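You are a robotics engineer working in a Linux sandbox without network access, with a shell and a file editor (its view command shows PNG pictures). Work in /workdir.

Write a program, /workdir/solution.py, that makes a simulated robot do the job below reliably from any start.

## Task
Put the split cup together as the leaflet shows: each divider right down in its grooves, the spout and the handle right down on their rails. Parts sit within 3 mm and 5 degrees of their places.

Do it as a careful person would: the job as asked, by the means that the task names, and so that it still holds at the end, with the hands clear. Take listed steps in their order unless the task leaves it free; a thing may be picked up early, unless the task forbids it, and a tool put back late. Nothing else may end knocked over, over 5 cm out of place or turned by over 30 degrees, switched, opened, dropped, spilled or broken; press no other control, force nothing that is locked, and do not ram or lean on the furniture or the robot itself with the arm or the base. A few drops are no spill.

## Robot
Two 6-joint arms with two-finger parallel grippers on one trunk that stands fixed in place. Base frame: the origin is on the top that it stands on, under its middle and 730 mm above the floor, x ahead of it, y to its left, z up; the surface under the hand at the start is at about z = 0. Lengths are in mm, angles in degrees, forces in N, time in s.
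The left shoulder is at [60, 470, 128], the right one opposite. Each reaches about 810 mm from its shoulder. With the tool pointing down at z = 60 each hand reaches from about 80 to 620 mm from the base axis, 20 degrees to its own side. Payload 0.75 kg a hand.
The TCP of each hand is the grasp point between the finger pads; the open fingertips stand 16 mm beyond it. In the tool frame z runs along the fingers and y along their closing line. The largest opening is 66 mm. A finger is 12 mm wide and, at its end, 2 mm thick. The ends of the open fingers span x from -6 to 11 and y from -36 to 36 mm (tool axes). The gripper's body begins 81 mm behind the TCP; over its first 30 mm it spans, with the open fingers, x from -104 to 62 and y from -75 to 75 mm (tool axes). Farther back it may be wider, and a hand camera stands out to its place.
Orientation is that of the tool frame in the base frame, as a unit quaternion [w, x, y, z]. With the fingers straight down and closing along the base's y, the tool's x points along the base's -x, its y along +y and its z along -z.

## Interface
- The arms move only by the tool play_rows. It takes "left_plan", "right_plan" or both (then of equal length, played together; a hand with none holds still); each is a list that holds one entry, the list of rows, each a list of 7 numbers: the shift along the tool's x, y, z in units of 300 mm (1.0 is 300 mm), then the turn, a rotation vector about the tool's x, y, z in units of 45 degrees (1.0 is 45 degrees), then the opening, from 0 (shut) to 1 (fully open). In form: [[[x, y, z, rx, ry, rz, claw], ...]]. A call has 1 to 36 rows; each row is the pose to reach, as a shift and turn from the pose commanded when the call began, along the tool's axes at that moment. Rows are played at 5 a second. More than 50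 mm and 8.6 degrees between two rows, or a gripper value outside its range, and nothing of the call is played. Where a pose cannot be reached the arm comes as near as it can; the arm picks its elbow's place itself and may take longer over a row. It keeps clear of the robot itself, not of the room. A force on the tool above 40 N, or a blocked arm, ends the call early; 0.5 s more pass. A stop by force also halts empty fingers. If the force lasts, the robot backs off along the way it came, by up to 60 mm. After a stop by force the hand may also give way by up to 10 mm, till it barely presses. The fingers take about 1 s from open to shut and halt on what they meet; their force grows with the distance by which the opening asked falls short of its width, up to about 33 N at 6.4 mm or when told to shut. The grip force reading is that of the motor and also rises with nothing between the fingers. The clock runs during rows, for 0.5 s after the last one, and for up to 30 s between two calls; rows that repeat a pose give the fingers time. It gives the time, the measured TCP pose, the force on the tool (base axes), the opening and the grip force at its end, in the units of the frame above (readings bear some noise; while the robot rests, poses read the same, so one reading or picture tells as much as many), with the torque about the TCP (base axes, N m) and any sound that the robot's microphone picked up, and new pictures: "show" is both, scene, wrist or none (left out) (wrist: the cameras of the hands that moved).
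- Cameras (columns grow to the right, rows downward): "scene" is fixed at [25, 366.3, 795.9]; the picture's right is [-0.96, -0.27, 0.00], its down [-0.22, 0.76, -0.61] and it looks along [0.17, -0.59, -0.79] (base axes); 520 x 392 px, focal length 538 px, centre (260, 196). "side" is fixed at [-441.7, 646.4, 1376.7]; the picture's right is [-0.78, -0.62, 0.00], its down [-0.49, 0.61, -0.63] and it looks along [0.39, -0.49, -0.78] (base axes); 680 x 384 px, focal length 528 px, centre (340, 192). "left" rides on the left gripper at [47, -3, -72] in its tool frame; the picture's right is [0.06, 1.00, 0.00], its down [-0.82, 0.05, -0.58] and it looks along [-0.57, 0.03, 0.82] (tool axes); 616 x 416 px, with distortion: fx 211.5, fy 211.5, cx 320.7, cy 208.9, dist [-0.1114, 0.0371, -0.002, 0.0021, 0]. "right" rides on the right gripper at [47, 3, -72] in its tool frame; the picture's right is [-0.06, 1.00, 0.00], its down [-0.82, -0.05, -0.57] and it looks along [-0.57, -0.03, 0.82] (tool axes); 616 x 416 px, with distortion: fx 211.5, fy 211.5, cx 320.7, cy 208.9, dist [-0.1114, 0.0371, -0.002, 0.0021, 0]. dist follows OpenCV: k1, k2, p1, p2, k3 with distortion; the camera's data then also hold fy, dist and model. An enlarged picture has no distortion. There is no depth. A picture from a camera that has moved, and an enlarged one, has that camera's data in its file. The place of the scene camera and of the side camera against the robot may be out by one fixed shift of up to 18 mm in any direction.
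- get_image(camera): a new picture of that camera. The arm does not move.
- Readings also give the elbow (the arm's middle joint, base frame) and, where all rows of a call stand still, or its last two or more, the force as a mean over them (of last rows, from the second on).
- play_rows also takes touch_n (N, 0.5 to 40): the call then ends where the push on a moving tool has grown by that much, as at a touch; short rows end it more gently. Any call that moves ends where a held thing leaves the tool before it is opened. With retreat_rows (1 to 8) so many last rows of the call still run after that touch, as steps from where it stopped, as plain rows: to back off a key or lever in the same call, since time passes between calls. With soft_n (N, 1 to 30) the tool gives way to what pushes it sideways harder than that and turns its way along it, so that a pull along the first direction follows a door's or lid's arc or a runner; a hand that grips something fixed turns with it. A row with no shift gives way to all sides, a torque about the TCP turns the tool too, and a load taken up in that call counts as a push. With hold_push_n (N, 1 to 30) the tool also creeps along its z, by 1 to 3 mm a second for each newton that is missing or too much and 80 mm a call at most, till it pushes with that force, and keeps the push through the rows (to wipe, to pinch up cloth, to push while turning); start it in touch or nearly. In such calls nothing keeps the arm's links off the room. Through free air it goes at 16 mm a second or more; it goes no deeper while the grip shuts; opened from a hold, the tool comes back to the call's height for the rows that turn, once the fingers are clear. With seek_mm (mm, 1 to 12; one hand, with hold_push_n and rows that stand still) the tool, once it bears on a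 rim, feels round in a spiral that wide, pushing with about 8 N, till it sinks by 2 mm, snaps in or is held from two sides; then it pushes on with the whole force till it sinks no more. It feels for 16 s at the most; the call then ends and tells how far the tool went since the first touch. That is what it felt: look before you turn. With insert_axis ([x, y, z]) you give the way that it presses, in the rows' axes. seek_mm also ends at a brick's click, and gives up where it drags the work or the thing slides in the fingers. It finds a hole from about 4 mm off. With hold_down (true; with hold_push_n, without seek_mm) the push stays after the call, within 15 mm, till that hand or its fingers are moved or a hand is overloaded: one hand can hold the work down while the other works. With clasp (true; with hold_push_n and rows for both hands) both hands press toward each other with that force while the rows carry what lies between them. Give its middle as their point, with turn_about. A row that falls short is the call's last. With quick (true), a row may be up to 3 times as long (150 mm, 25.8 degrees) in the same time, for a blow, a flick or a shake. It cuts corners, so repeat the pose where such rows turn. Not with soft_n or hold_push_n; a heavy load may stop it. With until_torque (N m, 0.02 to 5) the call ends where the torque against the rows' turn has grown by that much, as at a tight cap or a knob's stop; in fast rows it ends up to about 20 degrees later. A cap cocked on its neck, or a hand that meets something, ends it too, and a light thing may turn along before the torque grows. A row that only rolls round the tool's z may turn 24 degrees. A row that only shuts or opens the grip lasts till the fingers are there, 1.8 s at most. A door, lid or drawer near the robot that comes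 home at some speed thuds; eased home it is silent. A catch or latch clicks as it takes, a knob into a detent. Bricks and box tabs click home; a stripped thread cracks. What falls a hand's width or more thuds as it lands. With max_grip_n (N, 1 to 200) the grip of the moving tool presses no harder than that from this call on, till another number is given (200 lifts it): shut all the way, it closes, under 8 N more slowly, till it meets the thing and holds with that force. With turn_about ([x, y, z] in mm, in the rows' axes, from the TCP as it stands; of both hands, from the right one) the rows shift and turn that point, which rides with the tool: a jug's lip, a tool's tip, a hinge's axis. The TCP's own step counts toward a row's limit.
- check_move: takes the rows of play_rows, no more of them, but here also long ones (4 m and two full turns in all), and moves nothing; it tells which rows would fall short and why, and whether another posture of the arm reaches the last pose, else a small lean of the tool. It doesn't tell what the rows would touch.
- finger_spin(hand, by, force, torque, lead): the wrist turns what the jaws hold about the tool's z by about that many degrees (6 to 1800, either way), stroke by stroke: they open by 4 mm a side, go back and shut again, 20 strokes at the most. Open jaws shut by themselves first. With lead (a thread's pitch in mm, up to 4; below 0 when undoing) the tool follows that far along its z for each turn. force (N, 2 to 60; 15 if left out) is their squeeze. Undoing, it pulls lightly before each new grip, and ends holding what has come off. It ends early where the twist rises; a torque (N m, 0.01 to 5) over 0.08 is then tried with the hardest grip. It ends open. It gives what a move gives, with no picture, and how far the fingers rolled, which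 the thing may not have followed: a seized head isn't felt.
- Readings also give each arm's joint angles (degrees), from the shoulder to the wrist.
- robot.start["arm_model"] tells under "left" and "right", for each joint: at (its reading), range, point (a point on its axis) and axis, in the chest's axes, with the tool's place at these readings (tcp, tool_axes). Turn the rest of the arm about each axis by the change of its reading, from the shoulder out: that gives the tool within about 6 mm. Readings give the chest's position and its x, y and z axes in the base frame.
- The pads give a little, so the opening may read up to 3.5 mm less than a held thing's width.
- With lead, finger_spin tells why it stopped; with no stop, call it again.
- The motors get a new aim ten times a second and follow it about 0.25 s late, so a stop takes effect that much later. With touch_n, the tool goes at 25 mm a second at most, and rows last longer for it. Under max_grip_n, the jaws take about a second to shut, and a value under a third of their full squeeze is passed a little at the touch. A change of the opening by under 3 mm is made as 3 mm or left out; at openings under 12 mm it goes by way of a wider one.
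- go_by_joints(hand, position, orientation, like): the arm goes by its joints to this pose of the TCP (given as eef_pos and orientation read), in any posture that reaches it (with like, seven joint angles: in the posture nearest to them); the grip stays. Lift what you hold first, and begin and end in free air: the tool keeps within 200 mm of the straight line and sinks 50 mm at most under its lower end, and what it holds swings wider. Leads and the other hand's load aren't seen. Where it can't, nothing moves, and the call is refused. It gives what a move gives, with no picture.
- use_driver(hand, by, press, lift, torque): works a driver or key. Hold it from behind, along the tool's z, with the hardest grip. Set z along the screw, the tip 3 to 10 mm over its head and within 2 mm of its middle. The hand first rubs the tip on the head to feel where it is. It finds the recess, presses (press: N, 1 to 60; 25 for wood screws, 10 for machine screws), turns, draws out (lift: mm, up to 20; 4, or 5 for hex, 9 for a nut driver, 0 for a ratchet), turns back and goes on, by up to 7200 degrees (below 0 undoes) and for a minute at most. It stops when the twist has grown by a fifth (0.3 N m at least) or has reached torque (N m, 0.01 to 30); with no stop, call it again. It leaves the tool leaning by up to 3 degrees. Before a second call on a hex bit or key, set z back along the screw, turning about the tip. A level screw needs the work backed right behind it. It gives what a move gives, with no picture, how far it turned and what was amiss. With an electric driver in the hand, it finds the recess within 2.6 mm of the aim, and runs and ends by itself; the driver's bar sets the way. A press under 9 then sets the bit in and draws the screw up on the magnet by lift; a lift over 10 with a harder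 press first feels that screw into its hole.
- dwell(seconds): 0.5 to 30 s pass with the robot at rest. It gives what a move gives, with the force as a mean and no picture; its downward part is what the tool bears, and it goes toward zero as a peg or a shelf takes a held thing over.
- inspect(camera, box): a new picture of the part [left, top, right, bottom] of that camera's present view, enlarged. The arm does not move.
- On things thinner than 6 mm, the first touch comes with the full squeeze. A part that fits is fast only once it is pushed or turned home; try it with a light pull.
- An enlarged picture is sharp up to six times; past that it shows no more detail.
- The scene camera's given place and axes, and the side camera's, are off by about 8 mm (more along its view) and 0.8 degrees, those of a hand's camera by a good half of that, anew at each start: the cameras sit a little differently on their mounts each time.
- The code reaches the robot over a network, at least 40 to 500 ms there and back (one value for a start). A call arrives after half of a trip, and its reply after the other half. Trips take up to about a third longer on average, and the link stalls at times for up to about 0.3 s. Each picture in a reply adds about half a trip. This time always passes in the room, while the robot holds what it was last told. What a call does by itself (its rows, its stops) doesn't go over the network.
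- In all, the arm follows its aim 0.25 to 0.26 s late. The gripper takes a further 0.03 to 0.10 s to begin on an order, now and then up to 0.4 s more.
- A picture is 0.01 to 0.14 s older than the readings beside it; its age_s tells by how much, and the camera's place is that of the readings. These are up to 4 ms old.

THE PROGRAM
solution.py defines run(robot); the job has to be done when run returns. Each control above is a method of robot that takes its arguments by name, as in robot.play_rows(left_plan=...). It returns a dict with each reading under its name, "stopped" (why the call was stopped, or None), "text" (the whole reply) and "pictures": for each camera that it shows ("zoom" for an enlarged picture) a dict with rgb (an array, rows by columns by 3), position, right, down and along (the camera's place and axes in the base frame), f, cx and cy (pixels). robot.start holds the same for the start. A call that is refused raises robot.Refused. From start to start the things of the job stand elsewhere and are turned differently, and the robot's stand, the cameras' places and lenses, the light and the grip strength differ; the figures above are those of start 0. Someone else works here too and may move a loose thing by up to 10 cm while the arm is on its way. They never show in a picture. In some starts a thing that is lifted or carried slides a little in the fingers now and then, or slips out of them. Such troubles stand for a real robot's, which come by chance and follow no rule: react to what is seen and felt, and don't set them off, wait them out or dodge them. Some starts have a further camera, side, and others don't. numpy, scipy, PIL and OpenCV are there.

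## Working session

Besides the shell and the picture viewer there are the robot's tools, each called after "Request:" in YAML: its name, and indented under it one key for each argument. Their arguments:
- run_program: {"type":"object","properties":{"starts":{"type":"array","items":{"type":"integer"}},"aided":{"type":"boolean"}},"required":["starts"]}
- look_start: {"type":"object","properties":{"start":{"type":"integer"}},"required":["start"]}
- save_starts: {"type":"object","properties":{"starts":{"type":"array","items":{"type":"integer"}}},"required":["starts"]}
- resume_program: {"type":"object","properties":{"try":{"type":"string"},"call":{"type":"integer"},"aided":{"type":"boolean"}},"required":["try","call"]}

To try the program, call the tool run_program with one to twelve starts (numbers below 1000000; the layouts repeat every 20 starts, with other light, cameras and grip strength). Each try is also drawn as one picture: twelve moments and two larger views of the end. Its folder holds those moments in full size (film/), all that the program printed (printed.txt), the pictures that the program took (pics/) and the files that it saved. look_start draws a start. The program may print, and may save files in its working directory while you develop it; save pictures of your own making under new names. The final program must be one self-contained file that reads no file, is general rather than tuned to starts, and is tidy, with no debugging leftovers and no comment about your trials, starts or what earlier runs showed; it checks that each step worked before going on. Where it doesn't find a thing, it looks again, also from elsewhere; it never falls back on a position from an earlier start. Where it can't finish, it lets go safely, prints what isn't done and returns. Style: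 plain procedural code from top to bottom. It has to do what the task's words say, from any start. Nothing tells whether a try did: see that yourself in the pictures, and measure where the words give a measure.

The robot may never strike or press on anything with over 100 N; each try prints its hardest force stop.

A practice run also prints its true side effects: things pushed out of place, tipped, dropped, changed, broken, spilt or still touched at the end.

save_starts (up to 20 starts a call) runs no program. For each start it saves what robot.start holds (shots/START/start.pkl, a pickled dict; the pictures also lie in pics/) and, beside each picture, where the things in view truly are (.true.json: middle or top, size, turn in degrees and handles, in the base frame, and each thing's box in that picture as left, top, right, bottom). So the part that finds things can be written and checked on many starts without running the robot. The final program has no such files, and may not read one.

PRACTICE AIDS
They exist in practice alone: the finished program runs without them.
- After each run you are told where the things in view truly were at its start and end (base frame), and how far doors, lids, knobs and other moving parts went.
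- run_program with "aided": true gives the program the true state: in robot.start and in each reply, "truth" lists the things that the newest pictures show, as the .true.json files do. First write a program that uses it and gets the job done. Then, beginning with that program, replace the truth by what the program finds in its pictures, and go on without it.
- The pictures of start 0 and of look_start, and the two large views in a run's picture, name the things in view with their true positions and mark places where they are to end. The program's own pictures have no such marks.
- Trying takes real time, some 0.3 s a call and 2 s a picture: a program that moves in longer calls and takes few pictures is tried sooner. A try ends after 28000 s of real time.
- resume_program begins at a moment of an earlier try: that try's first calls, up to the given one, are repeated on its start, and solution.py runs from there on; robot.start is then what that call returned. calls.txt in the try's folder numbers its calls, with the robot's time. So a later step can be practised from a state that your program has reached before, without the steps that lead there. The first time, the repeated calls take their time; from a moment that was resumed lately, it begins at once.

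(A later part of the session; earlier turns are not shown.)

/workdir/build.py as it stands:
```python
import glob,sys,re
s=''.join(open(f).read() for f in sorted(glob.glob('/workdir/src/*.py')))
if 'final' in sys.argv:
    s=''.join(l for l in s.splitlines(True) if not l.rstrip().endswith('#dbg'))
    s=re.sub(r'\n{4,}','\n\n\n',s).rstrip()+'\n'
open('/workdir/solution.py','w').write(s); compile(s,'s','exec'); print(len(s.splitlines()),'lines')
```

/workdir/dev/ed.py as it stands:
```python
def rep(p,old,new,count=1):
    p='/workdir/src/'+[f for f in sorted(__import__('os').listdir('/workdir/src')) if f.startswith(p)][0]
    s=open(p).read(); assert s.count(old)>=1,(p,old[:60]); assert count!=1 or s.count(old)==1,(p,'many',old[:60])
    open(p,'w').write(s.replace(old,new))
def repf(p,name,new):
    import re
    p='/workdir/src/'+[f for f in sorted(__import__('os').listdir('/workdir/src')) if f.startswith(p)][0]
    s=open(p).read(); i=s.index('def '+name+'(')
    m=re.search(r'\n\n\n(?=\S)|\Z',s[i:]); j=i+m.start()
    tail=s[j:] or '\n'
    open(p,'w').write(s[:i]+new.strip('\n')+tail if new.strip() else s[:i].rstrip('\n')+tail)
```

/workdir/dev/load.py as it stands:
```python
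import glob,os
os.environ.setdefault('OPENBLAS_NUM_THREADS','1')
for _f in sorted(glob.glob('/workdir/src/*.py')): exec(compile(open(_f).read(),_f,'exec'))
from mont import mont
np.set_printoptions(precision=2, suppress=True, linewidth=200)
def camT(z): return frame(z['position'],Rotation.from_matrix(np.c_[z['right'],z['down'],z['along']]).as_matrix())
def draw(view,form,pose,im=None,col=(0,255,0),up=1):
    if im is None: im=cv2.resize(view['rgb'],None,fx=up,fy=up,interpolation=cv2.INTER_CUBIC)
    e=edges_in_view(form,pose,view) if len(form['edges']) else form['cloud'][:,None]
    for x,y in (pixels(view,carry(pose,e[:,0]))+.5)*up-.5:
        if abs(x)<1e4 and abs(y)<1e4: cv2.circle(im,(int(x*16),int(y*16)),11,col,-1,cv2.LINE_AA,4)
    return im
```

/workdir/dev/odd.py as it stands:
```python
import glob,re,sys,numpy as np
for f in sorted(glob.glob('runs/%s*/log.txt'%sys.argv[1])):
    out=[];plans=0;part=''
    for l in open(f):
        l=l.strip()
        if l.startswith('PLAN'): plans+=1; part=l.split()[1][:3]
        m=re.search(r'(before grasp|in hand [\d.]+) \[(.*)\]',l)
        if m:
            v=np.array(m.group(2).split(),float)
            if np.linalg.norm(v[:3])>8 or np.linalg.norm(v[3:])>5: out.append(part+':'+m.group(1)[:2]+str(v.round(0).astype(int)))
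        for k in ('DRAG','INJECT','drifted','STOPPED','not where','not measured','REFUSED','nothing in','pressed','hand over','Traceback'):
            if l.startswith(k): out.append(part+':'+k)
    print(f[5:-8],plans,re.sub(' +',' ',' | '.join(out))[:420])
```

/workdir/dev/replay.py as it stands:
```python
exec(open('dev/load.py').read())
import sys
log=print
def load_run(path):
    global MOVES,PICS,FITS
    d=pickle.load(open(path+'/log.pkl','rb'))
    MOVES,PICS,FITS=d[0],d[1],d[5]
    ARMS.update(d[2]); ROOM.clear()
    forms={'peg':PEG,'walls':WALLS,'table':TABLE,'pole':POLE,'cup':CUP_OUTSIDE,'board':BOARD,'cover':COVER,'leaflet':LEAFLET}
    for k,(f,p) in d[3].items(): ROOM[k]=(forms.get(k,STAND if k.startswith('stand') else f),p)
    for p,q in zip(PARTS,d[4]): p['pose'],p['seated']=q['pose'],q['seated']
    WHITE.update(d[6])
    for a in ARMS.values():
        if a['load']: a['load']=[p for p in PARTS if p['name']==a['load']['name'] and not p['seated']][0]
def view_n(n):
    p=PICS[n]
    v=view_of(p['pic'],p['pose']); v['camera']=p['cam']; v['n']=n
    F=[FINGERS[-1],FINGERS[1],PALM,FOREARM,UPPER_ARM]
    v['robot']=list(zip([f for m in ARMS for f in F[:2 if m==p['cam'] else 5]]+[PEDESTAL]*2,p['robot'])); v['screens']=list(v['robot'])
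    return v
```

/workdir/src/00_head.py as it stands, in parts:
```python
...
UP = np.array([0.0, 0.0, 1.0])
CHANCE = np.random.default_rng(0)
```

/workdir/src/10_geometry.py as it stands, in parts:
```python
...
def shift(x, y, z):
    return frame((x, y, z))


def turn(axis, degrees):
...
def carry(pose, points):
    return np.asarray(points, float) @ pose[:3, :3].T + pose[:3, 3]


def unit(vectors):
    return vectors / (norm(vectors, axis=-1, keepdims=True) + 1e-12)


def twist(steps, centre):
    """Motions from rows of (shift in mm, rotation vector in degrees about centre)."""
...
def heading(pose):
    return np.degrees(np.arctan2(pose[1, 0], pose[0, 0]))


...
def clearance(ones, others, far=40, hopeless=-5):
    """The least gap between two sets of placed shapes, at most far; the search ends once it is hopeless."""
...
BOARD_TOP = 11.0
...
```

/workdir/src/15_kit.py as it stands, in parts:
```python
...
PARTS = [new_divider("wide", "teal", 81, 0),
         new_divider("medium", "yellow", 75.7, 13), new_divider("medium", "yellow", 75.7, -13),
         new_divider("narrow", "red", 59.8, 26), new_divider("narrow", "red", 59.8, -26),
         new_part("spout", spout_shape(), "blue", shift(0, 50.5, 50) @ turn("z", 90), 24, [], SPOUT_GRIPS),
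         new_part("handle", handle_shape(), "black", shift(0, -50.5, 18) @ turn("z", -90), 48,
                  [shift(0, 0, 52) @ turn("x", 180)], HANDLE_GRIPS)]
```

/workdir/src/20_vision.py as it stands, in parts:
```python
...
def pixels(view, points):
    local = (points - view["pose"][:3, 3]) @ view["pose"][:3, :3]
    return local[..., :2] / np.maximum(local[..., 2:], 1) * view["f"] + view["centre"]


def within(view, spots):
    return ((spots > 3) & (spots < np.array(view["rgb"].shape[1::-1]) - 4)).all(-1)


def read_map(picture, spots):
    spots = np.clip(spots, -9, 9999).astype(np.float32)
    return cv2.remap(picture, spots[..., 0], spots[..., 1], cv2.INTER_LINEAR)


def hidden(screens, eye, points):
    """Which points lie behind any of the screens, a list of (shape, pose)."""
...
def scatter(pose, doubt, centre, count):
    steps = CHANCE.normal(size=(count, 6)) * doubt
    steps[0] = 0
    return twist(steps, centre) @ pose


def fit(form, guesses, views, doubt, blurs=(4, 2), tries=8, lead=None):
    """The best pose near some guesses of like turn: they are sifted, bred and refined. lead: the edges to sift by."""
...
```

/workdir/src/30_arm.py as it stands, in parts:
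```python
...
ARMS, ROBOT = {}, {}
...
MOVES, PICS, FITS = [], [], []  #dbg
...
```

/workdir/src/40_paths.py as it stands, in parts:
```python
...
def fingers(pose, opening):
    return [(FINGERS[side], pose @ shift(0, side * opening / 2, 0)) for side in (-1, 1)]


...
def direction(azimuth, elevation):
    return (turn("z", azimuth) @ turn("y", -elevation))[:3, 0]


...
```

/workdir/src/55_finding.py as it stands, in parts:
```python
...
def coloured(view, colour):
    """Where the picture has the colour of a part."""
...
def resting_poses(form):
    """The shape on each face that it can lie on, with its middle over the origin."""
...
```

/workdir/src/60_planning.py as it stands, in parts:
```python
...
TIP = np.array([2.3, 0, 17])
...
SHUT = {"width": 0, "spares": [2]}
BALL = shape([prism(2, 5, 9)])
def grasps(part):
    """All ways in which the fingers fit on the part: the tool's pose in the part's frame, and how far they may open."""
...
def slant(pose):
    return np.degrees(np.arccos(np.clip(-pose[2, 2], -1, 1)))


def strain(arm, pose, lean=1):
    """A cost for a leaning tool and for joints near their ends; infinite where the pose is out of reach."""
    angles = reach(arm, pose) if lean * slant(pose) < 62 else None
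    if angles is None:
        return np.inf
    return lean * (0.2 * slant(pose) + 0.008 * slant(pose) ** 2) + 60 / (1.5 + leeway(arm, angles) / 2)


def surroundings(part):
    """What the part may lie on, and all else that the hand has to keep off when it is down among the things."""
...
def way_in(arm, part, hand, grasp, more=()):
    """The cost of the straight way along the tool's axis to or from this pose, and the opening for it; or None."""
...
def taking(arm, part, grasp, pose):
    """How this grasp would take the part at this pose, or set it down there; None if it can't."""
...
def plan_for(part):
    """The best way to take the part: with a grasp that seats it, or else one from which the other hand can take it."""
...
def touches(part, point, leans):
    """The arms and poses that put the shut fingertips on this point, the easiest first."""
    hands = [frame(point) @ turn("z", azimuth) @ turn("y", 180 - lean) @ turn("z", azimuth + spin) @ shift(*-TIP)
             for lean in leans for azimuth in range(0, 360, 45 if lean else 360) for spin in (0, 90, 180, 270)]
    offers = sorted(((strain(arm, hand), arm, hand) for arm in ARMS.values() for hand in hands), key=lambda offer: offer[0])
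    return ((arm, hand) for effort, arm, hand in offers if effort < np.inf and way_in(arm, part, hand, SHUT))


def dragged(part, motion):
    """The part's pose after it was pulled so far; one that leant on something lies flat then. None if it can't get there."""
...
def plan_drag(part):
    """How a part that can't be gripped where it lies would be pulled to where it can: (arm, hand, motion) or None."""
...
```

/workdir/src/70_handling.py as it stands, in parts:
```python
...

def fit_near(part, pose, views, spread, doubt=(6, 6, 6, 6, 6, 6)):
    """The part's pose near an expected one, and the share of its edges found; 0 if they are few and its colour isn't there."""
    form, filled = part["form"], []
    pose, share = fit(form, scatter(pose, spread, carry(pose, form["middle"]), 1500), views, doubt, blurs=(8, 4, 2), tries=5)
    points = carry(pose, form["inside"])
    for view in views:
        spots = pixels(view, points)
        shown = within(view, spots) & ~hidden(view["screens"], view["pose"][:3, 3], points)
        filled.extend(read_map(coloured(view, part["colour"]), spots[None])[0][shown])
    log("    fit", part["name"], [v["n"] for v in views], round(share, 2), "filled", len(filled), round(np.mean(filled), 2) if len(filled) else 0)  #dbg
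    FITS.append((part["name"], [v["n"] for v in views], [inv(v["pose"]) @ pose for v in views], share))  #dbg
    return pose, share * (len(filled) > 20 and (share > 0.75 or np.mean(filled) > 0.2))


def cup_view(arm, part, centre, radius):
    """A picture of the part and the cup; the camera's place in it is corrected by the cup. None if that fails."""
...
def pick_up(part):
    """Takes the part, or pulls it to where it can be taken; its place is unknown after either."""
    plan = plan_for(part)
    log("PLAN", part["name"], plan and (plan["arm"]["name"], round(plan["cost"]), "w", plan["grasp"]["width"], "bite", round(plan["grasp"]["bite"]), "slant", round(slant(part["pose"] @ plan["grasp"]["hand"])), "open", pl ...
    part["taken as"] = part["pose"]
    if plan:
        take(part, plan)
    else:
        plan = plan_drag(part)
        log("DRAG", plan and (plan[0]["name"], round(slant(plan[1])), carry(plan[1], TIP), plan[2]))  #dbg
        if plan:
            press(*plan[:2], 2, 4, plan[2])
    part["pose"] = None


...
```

```bash
cd /workdir && python - <<'E'
exec(open('dev/ed.py').read())
repf('70','fit_near','''def fit_near(part, pose, views, spread, doubt=(6, 6, 6, 6, 6, 6)):
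    """The part's pose near an expected one, and the share of its edges found; 0 if the colours there speak against it."""
    form, samples = part["form"], {other["colour"]: [] for other in PARTS}
    pose, share = fit(form, scatter(pose, spread, carry(pose, form["middle"]), 1500), views, doubt, blurs=(8, 4, 2), tries=5)
    points = carry(pose, form["inside"])
    for view in views:
        spots = pixels(view, points)
        shown = within(view, spots) & ~hidden(view["screens"], view["pose"][:3, 3], points)
        for colour, found in samples.items():
            found.extend(read_map(coloured(view, colour), spots[None])[0][shown])
    filled = {colour: np.sum(found) / max(len(found), 40) for colour, found in samples.items()}
    log("    fit", part["name"], [v["n"] for v in views], round(share, 2), "filled", len(samples["red"]), np.array(list(filled.values())))  #dbg
    FITS.append((part["name"], [v["n"] for v in views], [inv(v["pose"]) @ pose for v in views], share))  #dbg
    return pose, share * (filled[part["colour"]] > 0.2 or share > 0.75 and max(filled.values()) <= 0.2)
''')
repf('60','plan_drag','''def drags(part):
    """Strokes (cost, start, motion) with the fingertips on top of the part; cheap ones end where it can be gripped."""
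    form, pose = part["form"], part["pose"]
    points = carry(pose, form["inside"])
    top = points[(points[:, 2] - 0.9 * norm((points - carry(pose, form["middle"]))[:, :2], axis=1)).argmax()] + 1.5 * UP
    for length, azimuth in itertools.product((25, 45, 70, 100, 140), range(0, 360, 20)):
        motion = length * direction(azimuth, 0)
        there = dragged(part, motion)
        if there is not None:
            offers = [(grasp["cost"] + strain(arm, there @ grasp["hand"]), arm, grasp) for arm in ARMS.values() for grasp in grasps(part)
                      if slant(there @ grasp["hand"]) < 35]
            way = next(filter(None, (taking(arm, part, grasp, there) for _, arm, grasp in sorted(offers, key=lambda offer: offer[0])[:60])), None)
            cost = way["cost"] + 0.2 * length + CHANCE.uniform(0, 8) if way else 300 - 0.1 * length + CHANCE.uniform(0, 20)
            yield cost - clearance([(form, there)], surroundings(part)[1], 25), top, motion


def pushes(part):
    """Strokes (cost, start, motion) along the board that turn a flat part by one of its corners."""
    form, pose = part["form"], part["pose"]
    middle = carry(pose, form["middle"])
    for corner in carry(pose, form["lumps"][0]) if carry(pose, form["cloud"])[:, 2].max() < BOARD_TOP + 6 else ():
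        spoke = (corner - middle) * [1, 1, 0]
        along = np.cross(UP, unit(spoke))
        yield CHANCE.uniform(200, 330), middle + 0.85 * spoke - 30 * along - UP, 70 * along


def plan_stroke(part):
    """How a part that can't be gripped as it lies would be pulled away or turned: (arm, hand, motion) or None."""
    for _, start, motion in sorted([*drags(part), *pushes(part)], key=lambda stroke: stroke[0])[:30]:
        for arm, hand in touches(part, start, (0, 15, 30, 45)):
            if all(way_in(arm, part, shift(*share * motion) @ hand, SHUT) for share in (0.25, 0.5, 0.75, 1)):
                return arm, hand, motion
    return None
''')
rep('70','plan = plan_drag(part)','plan = plan_stroke(part)')
rep('70','or pulls it to where it can be taken','or shifts it so that it can be taken')
E
cat > dev/t1.py <<'E'
exec(open('dev/replay.py').read())
load_run('runs/017_start41')
part=PARTS[2]; form=part['form']
base=[p for p in resting_poses(form) if p[2,1]>0.9][0]
base=shift(0,0,11)@turn('z',-145-heading(base))@base
for x,y,a in ((224,178,0),(224,178,30),(224,178,60),(224,178,90),(215,175,130)):
    part['pose']=shift(x,y,0)@turn('z',a)@base; t=time.time()
    pl=plan_for(part)
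    p=None if pl else plan_stroke(part)
    print(a,pl and round(pl['cost']), p and (p[0]['name'],round(slant(p[1])),carry(p[1],TIP),p[2],clearance(fingers(p[1],0),[(form,part['pose'])])),round(time.time()-t,1))
E
python dev/t1.py; python build.py; grep -n "INJECT\|DRAG" runs/017_start41/log.txt | head -5; grep -n "^1[0-9][0-9] \|^2[0-9][0-9] " runs/017_start41/calls.txt | awk '$2>395 && $2<425' | head -20;  awk '$2>715 && $2<730' runs/017_start41/calls.txt
```

```text
0 None ('left', 0, array([224., 178.,  15.]), array([-25.,   0.,   0.]), np.float64(1.0)) 4.1
30 None ('left', 0, array([224., 178.,  15.]), array([-45.,   0.,   0.]), np.float64(1.0000000000000036)) 3.4
60 None ('left', 0, array([224., 178.,  15.]), array([-23.49,   8.55,   0.  ]), np.float64(1.0)) 0.8
90 319 None 6.3
130 None ('left', 15, array([272.41, 177.51,  11.5 ]), array([-39.12,  58.05,   0.  ]), np.float64(7.537187820501984)) 0.8
1901 lines
54:INJECT wide divider [-49.29 136.2 74.86]
127:INJECT medium divider [ 38.11 33.66 172.4 ]
169:DRAG ('left', 30, array([177.27, 52.02, 101.69]), array([100., 0., 0.]))
212:DRAG ('left', 0, array([268.88, 195.24, 15. ]), array([-42.29, -15.39, 0. ]))
222:DRAG ('left', 0, array([235.24, 180.38, 15. ]), array([-45., 0., 0.]))
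175:175 396.8 s play_rows
176:176 399.0 s play_rows
177:177 400.3 s play_rows
178:178 401.5 s play_rows
179:179 402.7 s play_rows
180:180 404.6 s play_rows
181:181 406.4 s play_rows
182:182 407.8 s play_rows
183:183 410.6 s play_rows
184:184 413.9 s play_rows
185:185 415.7 s play_rows
186:186 418.3 s play_rows
187:187 420.1 s play_rows
188:188 421.6 s play_rows
189:189 423.2 s play_rows
190:190 424.6 s play_rows
317 715.2 s play_rows
318 720.1 s play_rows
319 720.4 s inspect
320 726.6 s play_rows
321 727.0 s inspect
```

```bash
cd /workdir && python - <<'E'
exec(open('dev/ed.py').read())
repf('60','drags','''def trouble_at(part, pose):
    """About what it would cost to take the part at this pose; 300 if it can't be taken."""
    offers = [(grasp["cost"] + strain(arm, pose @ grasp["hand"]), arm, grasp) for arm in ARMS.values() for grasp in grasps(part)
              if slant(pose @ grasp["hand"]) < 35]
    ways = (taking(arm, part, grasp, pose) for _, arm, grasp in sorted(offers, key=lambda offer: offer[0])[:60])
    return next((way["cost"] for way in ways if way), 300)


def drags(part):
    """Strokes (cost, start, motion) with the fingertips on top of the part; the cheap ones end where it can be taken."""
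    form, pose = part["form"], part["pose"]
    points = carry(pose, form["inside"])
    top = points[(points[:, 2] - 0.9 * norm((points - carry(pose, form["middle"]))[:, :2], axis=1)).argmax()] + 1.5 * UP
    for length, azimuth in itertools.product((25, 45, 70, 100, 140), range(0, 360, 20)):
        motion = length * direction(azimuth, 0)
        there = dragged(part, motion)
        if there is not None:
            cost = trouble_at(part, there)
            cost += (0.2 if cost < 300 else -0.1) * length + CHANCE.uniform(0, 15)
            yield cost - clearance([(form, there)], surroundings(part)[1], 25), top, motion
''')
repf('60','pushes','''def pushes(part):
    """Strokes (cost, start, motion) along the board that turn a flat part by one of its corners."""
    form, pose = part["form"], part["pose"]
    middle, corners = carry(pose, form["middle"]), carry(pose, np.concatenate(form["lumps"]))
    for sense in (1, -1) if corners[:, 2].max() < BOARD_TOP + 6 else ():
        cost = min(trouble_at(part, twist([0, 0, 0, 0, 0, sense * angle], middle) @ pose) + angle for angle in (30, 60, 90))
        for spoke, length in itertools.product((corners[::2] - middle) * [1, 1, 0], (65, 45)):
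            along = sense * np.cross(UP, unit(spoke))
            start = middle + spoke - 7 * unit(spoke) - 22 * along - UP
            if clearance([(BALL, shift(*start - 7 * UP))], [(form, pose)]) > 6:
                yield min(cost + 80, 280) - 0.5 * length + CHANCE.uniform(0, 15), start, length * along
''')
rep('60','key=lambda stroke: stroke[0])[:30]','key=lambda stroke: stroke[0])[:50]')
E
python dev/t1.py
```

```text
0 None ('left', 15, array([279.92, 183.56,  11.5 ]), array([-13.43, -42.95,   0.  ]), np.float64(3.5690294570873604)) 4.5
30 None ('left', 0, array([269.65, 210.78,  11.5 ]), array([ 14.21, -63.43,  -0.  ]), np.float64(2.346153846153852)) 1.5
60 None ('left', 0, array([224., 178.,  15.]), array([-23.49,   8.55,   0.  ]), np.float64(1.0)) 1.1
90 319 None 5.6
130 None ('left', 15, array([269.31, 185.07,  11.5 ]), array([-36.32,  53.9 ,   0.  ]), np.float64(3.9491985319788654)) 1.6
```

```bash
cd /workdir && python build.py
```

```text
1910 lines
```

Request:
run_program:
  starts: [41,45,46,48,50,56]
  aided: true

```text
start 41: the program ran to its end; ended at 1901 s after 769 calls; force stops 0; side effects: none; picture: runs/018_start41/film.png
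truly, at the start (base frame, mm): narrow divider middle [120.0, -85.0, 58.0], turned -90.0 degrees; medium divider middle [266.0, 260.0, 58.0], turned -90.0 degrees; wide divider middle [120.0, 185.0, 58.0], turned -90.0 degrees; medium divider middle [196.0, -160.0, 58.0], turned -90.0 degrees; narrow divider middle [195.0, 260.0, 58.0], turned -90.0 degrees; cup handle middle [263.0, -45.0, 37.0], turned 171.0 degrees; pouring spout middle [290.0, 157.0, 31.0], turned 7.0 degrees; blue poured coaster middle [335.0, -500.0, 4.0], turned -84.0 degrees; red poured coaster middle [495.0, -485.0, 4.0], turned -95.0 degrees; orange poured coaster middle [175.0, -490.0, 4.0], turned -93.0 degrees; yellow poured coaster middle [325.0, 585.0, 4.0], turned -97.0 degrees; split cup leaflet middle [461.0, 140.0, 133.0], turned -89.0 degrees; purple poured coaster middle [165.0, 595.0, 4.0], turned -86.0 degrees; green poured coaster middle [485.0, 600.0, 4.0], turned -88.0 degrees; split cup middle [170.0, 50.0, 51.0], turned -90.0 degrees
truly, at the end (base frame, mm): narrow divider middle [196.0, 50.0, 62.0], turned 90.0 degrees; medium divider middle [184.0, 51.0, 62.0], turned 90.0 degrees; wide divider middle [171.0, 50.0, 62.0], turned -90.0 degrees; medium divider middle [157.0, 51.0, 62.0], turned 90.0 degrees; narrow divider middle [145.0, 51.0, 62.0], turned -90.0 degrees; cup handle middle [170.0, -17.0, 55.0], turned -90.0 degrees; pouring spout middle [171.0, 108.0, 81.0], turned 89.0 degrees; blue poured coaster middle [335.0, -500.0, 4.0], turned -84.0 degrees; orange poured coaster middle [175.0, -490.0, 4.0], turned -93.0 degrees; yellow poured coaster middle [325.0, 585.0, 4.0], turned -97.0 degrees; purple poured coaster middle [165.0, 595.0, 4.0], turned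 -86.0 degrees; red poured coaster middle [495.0, -485.0, 4.0], turned -95.0 degrees; split cup leaflet middle [461.0, 140.0, 133.0], turned -89.0 degrees; green poured coaster middle [485.0, 600.0, 4.0], turned -88.0 degrees; split cup middle [171.0, 50.0, 51.0], turned -90.0 degrees
The cup is put together.

start 45: the program ran to its end; ended at 2474 s after 998 calls; force stops 0; side effects: none; picture: runs/018_start45/film.png
truly, at the start (base frame, mm): narrow divider middle [170.0, -185.0, 58.0], turned -90.0 degrees; medium divider middle [316.0, 160.0, 58.0], turned -90.0 degrees; wide divider middle [170.0, 85.0, 58.0], turned -90.0 degrees; medium divider middle [246.0, -260.0, 58.0], turned -90.0 degrees; narrow divider middle [245.0, 160.0, 58.0], turned -90.0 degrees; cup handle middle [322.0, -123.0, 37.0], turned -144.0 degrees; pouring spout middle [345.0, 3.0, 31.0], turned -166.0 degrees; split cup middle [220.0, -50.0, 51.0], turned -90.0 degrees; split cup leaflet middle [498.0, -48.0, 133.0], turned -87.0 degrees; cup parts board middle [240.0, -50.0, 18.0], turned -90.0 degrees; yellow poured coaster middle [375.0, 485.0, 4.0], turned -97.0 degrees; purple poured coaster middle [215.0, 495.0, 4.0], turned -86.0 degrees
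truly, at the end (base frame, mm): narrow divider middle [245.0, -51.0, 62.0], turned 89.0 degrees; medium divider middle [207.0, -51.0, 62.0], turned 90.0 degrees; wide divider middle [219.0, -50.0, 62.0], turned -90.0 degrees; medium divider middle [232.0, -50.0, 62.0], turned -90.0 degrees; narrow divider middle [194.0, -50.0, 62.0], turned -90.0 degrees; cup handle middle [219.0, -118.0, 55.0], turned -90.0 degrees; pouring spout middle [220.0, 7.0, 81.0], turned 90.0 degrees; purple poured coaster middle [215.0, 495.0, 4.0], turned -86.0 degrees; yellow poured coaster middle [375.0, 485.0, 4.0], turned -97.0 degrees; orange poured coaster middle [225.0, -590.0, 4.0], turned -93.0 degrees; blue poured coaster middle [385.0, -600.0, 4.0], turned -84.0 degrees; green poured coaster middle [535.0, 500.0, 4.0], turned -88.0 degrees; split cup middle [220.0, -50.0, 51.0], turned -90.0 degrees; red poured coaster middle [545.0, -585.0, 4.0], turned -95.0 degrees
The cup is put together.

start 46: the program ran to its end; ended at 3010 s after 1323 calls; force stops 0; side effects: none; picture: runs/018_start46/film.png
truly, at the start (base frame, mm): narrow divider middle [170.0, -185.0, 58.0], turned -90.0 degrees; medium divider middle [316.0, 160.0, 58.0], turned -90.0 degrees; wide divider middle [170.0, 85.0, 58.0], turned -90.0 degrees; medium divider middle [246.0, -260.0, 58.0], turned -90.0 degrees; narrow divider middle [245.0, 160.0, 58.0], turned -90.0 degrees; cup handle middle [360.0, -166.0, 37.0], turned -146.0 degrees; pouring spout middle [337.0, -25.0, 31.0], turned -19.0 degrees; split cup leaflet middle [508.0, -119.0, 133.0], turned -92.0 degrees; split cup middle [220.0, -50.0, 51.0], turned -90.0 degrees; cup parts board middle [240.0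, -50.0, 18.0], turned -90.0 degrees; yellow poured coaster middle [375.0, 485.0, 4.0], turned -97.0 degrees
truly, at the end (base frame, mm): narrow divider middle [246.0, -51.0, 62.0], turned -91.0 degrees; medium divider middle [233.0, -50.0, 62.0], turned 89.0 degrees; wide divider middle [220.0, -49.0, 62.0], turned 89.0 degrees; medium divider middle [207.0, -49.0, 62.0], turned -91.0 degrees; narrow divider middle [194.0, -49.0, 62.0], turned -91.0 degrees; cup handle middle [219.0, -118.0, 55.0], turned -91.0 degrees; pouring spout middle [221.0, 8.0, 81.0], turned 88.0 degrees; purple poured coaster middle [215.0, 495.0, 4.0], turned -86.0 degrees; yellow poured coaster middle [375.0, 485.0, 4.0], turned -97.0 degrees; orange poured coaster middle [225.0, -590.0, 4.0], turned -93.0 degrees; blue poured coaster middle [385.0, -600.0, 4.0], turned -84.0 degrees; green poured coaster middle [535.0, 500.0, 4.0], turned -88.0 degrees; split cup leaflet middle [508.0, -119.0, 133.0], turned -92.0 degrees; split cup middle [220.0, -50.0, 51.0], turned -91.0 degrees; red poured coaster middle [545.0, -585.0, 4.0], turned -95.0 degrees
The cup is put together.

start 48: the program ran to its end; ended at 2387 s after 973 calls; force stops 0; side effects: none; picture: runs/018_start48/film.png
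truly, at the start (base frame, mm): narrow divider middle [220.0, -235.0, 58.0], turned -90.0 degrees; medium divider middle [366.0, 110.0, 58.0], turned -90.0 degrees; wide divider middle [220.0, 35.0, 58.0], turned -90.0 degrees; medium divider middle [296.0, -310.0, 58.0], turned -90.0 degrees; narrow divider middle [295.0, 110.0, 58.0], turned -90.0 degrees; cup handle middle [452.0, -165.0, 10.0], turned 88.0 degrees; pouring spout middle [408.0, 9.0, 31.0], turned -2.0 degrees; split cup middle [270.0, -100.0, 51.0], turned -90.0 degrees; cup parts board middle [290.0, -100.0, 18.0], turned -90.0 degrees; split cup leaflet middle [574.0, -29.0, 133.0], turned -88.0 degrees
truly, at the end (base frame, mm): narrow divider middle [219.0, -235.0, 58.0], turned -90.0 degrees; medium divider middle [298.0, 10.0, 13.0], turned -76.0 degrees; wide divider middle [269.0, -100.0, 62.0], turned -90.0 degrees; medium divider middle [282.0, -101.0, 62.0], turned -90.0 degrees; narrow divider middle [295.0, 110.0, 58.0], turned -90.0 degrees; cup handle middle [452.0, -165.0, 10.0], turned 88.0 degrees; pouring spout middle [408.0, 9.0, 31.0], turned -2.0 degrees; purple poured coaster middle [265.0, 445.0, 4.0], turned -86.0 degrees; yellow poured coaster middle [425.0, 435.0, 4.0], turned -97.0 degrees; orange poured coaster middle [275.0, -640.0, 4.0], turned -93.0 degrees; split cup middle [270.0, -101.0, 51.0], turned -90.0 degrees; blue poured coaster middle [435.0, -650.0, 4.0], turned -84.0 degrees; cup parts board middle [290.0, -100.0, 18.0], turned -90.0 degrees
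Not done, as the medium divider couldn't be fitted. Still out: medium divider, narrow divider, narrow divider, spout, handle.

start 50: the program ran to its end; ended at 2649 s after 1086 calls; force stops 0; side effects: none; picture: runs/018_start50/film.png
truly, at the start (base frame, mm): narrow divider middle [270.0, -235.0, 58.0], turned -90.0 degrees; medium divider middle [416.0, 110.0, 58.0], turned -90.0 degrees; wide divider middle [270.0, 35.0, 58.0], turned -90.0 degrees; medium divider middle [346.0, -310.0, 58.0], turned -90.0 degrees; narrow divider middle [345.0, 110.0, 58.0], turned -90.0 degrees; cup handle middle [433.0, -204.0, 37.0], turned -61.0 degrees; pouring spout middle [489.0, -21.0, 11.0], turned 67.0 degrees; split cup middle [320.0, -100.0, 51.0], turned -90.0 degrees; cup parts board middle [340.0, -100.0, 18.0], turned -90.0 degrees; split cup leaflet middle [609.0, -158.0, 133.0], turned -88.0 degrees; purple poured coaster middle [315.0, 445.0, 4.0], turned -86.0 degrees; yellow poured coaster middle [475.0, 435.0, 4.0], turned -97.0 degrees
truly, at the end (base frame, mm): narrow divider middle [347.0, -102.0, 62.0], turned 90.0 degrees; medium divider middle [334.0, -102.0, 62.0], turned -91.0 degrees; wide divider middle [321.0, -101.0, 62.0], turned -90.0 degrees; medium divider middle [308.0, -101.0, 62.0], turned 90.0 degrees; narrow divider middle [346.0, 127.0, 41.0], turned 2.0 degrees; cup handle middle [433.0, -204.0, 37.0], turned -61.0 degrees; pouring spout middle [489.0, -21.0, 11.0], turned 67.0 degrees; purple poured coaster middle [315.0, 445.0, 4.0], turned -86.0 degrees; yellow poured coaster middle [475.0, 435.0, 4.0], turned -97.0 degrees; orange poured coaster middle [325.0, -640.0, 4.0], turned -93.0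 degrees; split cup middle [321.0, -101.0, 51.0], turned -90.0 degrees; cup parts board middle [340.0, -101.0, 18.0], turned -90.0 degrees; blue poured coaster middle [485.0, -650.0, 4.0], turned -84.0 degrees
Not done, as the narrow divider couldn't be fitted. Still out: narrow divider, spout, handle.

start 56: the program ran to its end; ended at 1865 s after 869 calls; force stops 0; side effects: none; picture: runs/018_start56/film.png
truly, at the start (base frame, mm): narrow divider middle [170.0, -135.0, 58.0], turned -90.0 degrees; medium divider middle [316.0, 210.0, 58.0], turned -90.0 degrees; wide divider middle [170.0, 135.0, 58.0], turned -90.0 degrees; medium divider middle [246.0, -210.0, 58.0], turned -90.0 degrees; narrow divider middle [245.0, 210.0, 58.0], turned -90.0 degrees; cup handle middle [274.0, -127.0, 37.0], turned 131.0 degrees; pouring spout middle [360.0, 107.0, 31.0], turned 50.0 degrees; split cup middle [220.0, 0.0, 51.0], turned -90.0 degrees; cup parts board middle [240.0, 0.0, 18.0], turned -90.0 degrees; split cup leaflet middle [501.0, 27.0, 133.0], turned -91.0 degrees; yellow poured coaster middle [375.0, 535.0, 4.0], turned -97.0 degrees; purple poured coaster middle [215.0, 545.0, 4.0], turned -86.0 degrees; green poured coaster middle [535.0, 550.0, 4.0], turned -88.0 degrees
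truly, at the end (base frame, mm): narrow divider middle [245.0, 0.0, 62.0], turned 90.0 degrees; medium divider middle [232.0, -1.0, 62.0], turned -90.0 degrees; wide divider middle [219.0, 0.0, 62.0], turned -90.0 degrees; medium divider middle [207.0, -1.0, 62.0], turned -90.0 degrees; narrow divider middle [193.0, 0.0, 62.0], turned 90.0 degrees; cup handle middle [219.0, -68.0, 55.0], turned -90.0 degrees; pouring spout middle [219.0, 57.0, 81.0], turned 90.0 degrees; orange poured coaster middle [225.0, -540.0, 4.0], turned -93.0 degrees; purple poured coaster middle [215.0, 545.0, 4.0], turned -86.0 degrees; yellow poured coaster middle [375.0, 535.0, 4.0], turned -97.0 degrees; blue poured coaster middle [385.0, -550.0, 4.0], turned -84.0 degrees; green poured coaster middle [535.0, 550.0, 4.0], turned -88.0 degrees; red poured coaster middle [545.0, -535.0, 4.0], turned -95.0 degrees
The cup is put together.
```

```bash
cd /workdir && python dev/odd.py 018 | cut -c1-400 | head -30; wc -l src/*
```

```text
018_start41 14 wid:INJECT | med:INJECT | med:nothing in | med:INJECT | med:nothing in | med:DRAG | med:pressed | med:DRAG | med:pressed | med:DRAG | med:pressed | med:hand over | med:hand over | nar:INJECT | nar:nothing in | nar:drifted | nar:drifted | nar:INJECT | nar:nothing in | han:INJECT | han:nothing in
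018_start45 16 med:INJECT | med:nothing in | med:INJECT | med:nothing in | med:DRAG | med:pressed | med:DRAG | med:pressed | med:DRAG | med:pressed | med:hand over | med:hand over | nar:INJECT | nar:nothing in | nar:hand over | nar:hand over | nar:INJECT | nar:nothing in | spo:INJECT | spo:nothing in | spo:hand over | han:INJECT | han:nothing in | han:hand over
018_start46 21 wid:INJECT | wid:nothing in | wid:DRAG | wid:pressed | wid:hand over | wid:hand over | med:INJECT | med:nothing in | med:STOPPED | med:nothing in | med:DRAG | med:pressed | med:DRAG | med:pressed | med:hand over | med:hand over | med:INJECT | med:nothing in | nar:STOPPED | nar:nothing in | nar:INJECT | nar:nothing in | nar:DRAG | nar:pressed | nar:hand over | nar:hand over | nar:INJ
018_start48 31 wid:INJECT | med:INJECT | med:nothing in | med:hand over | med:hand over | med:INJECT | med:nothing in | med:DRAG | med:pressed | med:DRAG | med:pressed | med:DRAG | med:pressed | med:DRAG | med:pressed | med:DRAG | med:pressed | med:DRAG | med:pressed | med:DRAG | med:pressed | med:DRAG | med:pressed | med:DRAG | med:pressed | med:DRAG | med:pressed | med:DRAG | med:pressed | med:D
018_start50 37 wid:INJECT | wid:nothing in | med:INJECT | med:nothing in | med:INJECT | med:nothing in | nar:INJECT | nar:nothing in | nar:DRAG | nar:pressed | nar:DRAG | nar:pressed | nar:DRAG | nar:pressed | nar:DRAG | nar:pressed | nar:DRAG | nar:pressed | nar:DRAG | nar:pressed | nar:DRAG | nar:pressed | nar:DRAG | nar:pressed | nar:DRAG | nar:pressed | nar:DRAG | nar:pressed | nar:DRAG | nar:
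018_start56 14 wid:INJECT | wid:nothing in | med:INJECT | med:nothing in | med:INJECT | med:nothing in | nar:INJECT | nar:nothing in | nar:hand over | nar:hand over | nar:INJECT | nar:nothing in | nar:DRAG | spo:INJECT | spo:nothing in | spo:hand over | han:INJECT | han:nothing in
   20 src/00_head.py
  200 src/10_geometry.py
   40 src/15_kit.py
  139 src/20_vision.py
  208 src/30_arm.py
  148 src/40_paths.py
  121 src/50_survey.py
  267 src/55_finding.py
  289 src/60_planning.py
  420 src/70_handling.py
   58 src/90_run.py
 1910 total
```

```bash
cd /workdir && cat lg.sh; ls runs | tail -20
```

```text
#!/bin/bash
# usage: lg.sh run [from-regex] [max lines]
sed -e 's/  */ /g; s/np.float64//g' runs/$1/log.txt | grep -v "^sight\|blobs\|^spot\|^ *settled\|^ *cup \(left\|right\)\|^ *fit \|^ *down \|^ *\[" | cut -c1-170 | awk -v p="${2:-.}" '$0~p{f=1} f' | head -${3:-40}
016_start20
016_start23
016_start24
016_start28
016_start30
016_start35
016_start36
016_start37
016_start38
016_start39
017_start37
017_start41
017_start43
017_start47
018_start41
018_start45
018_start46
018_start48
018_start50
018_start56
```

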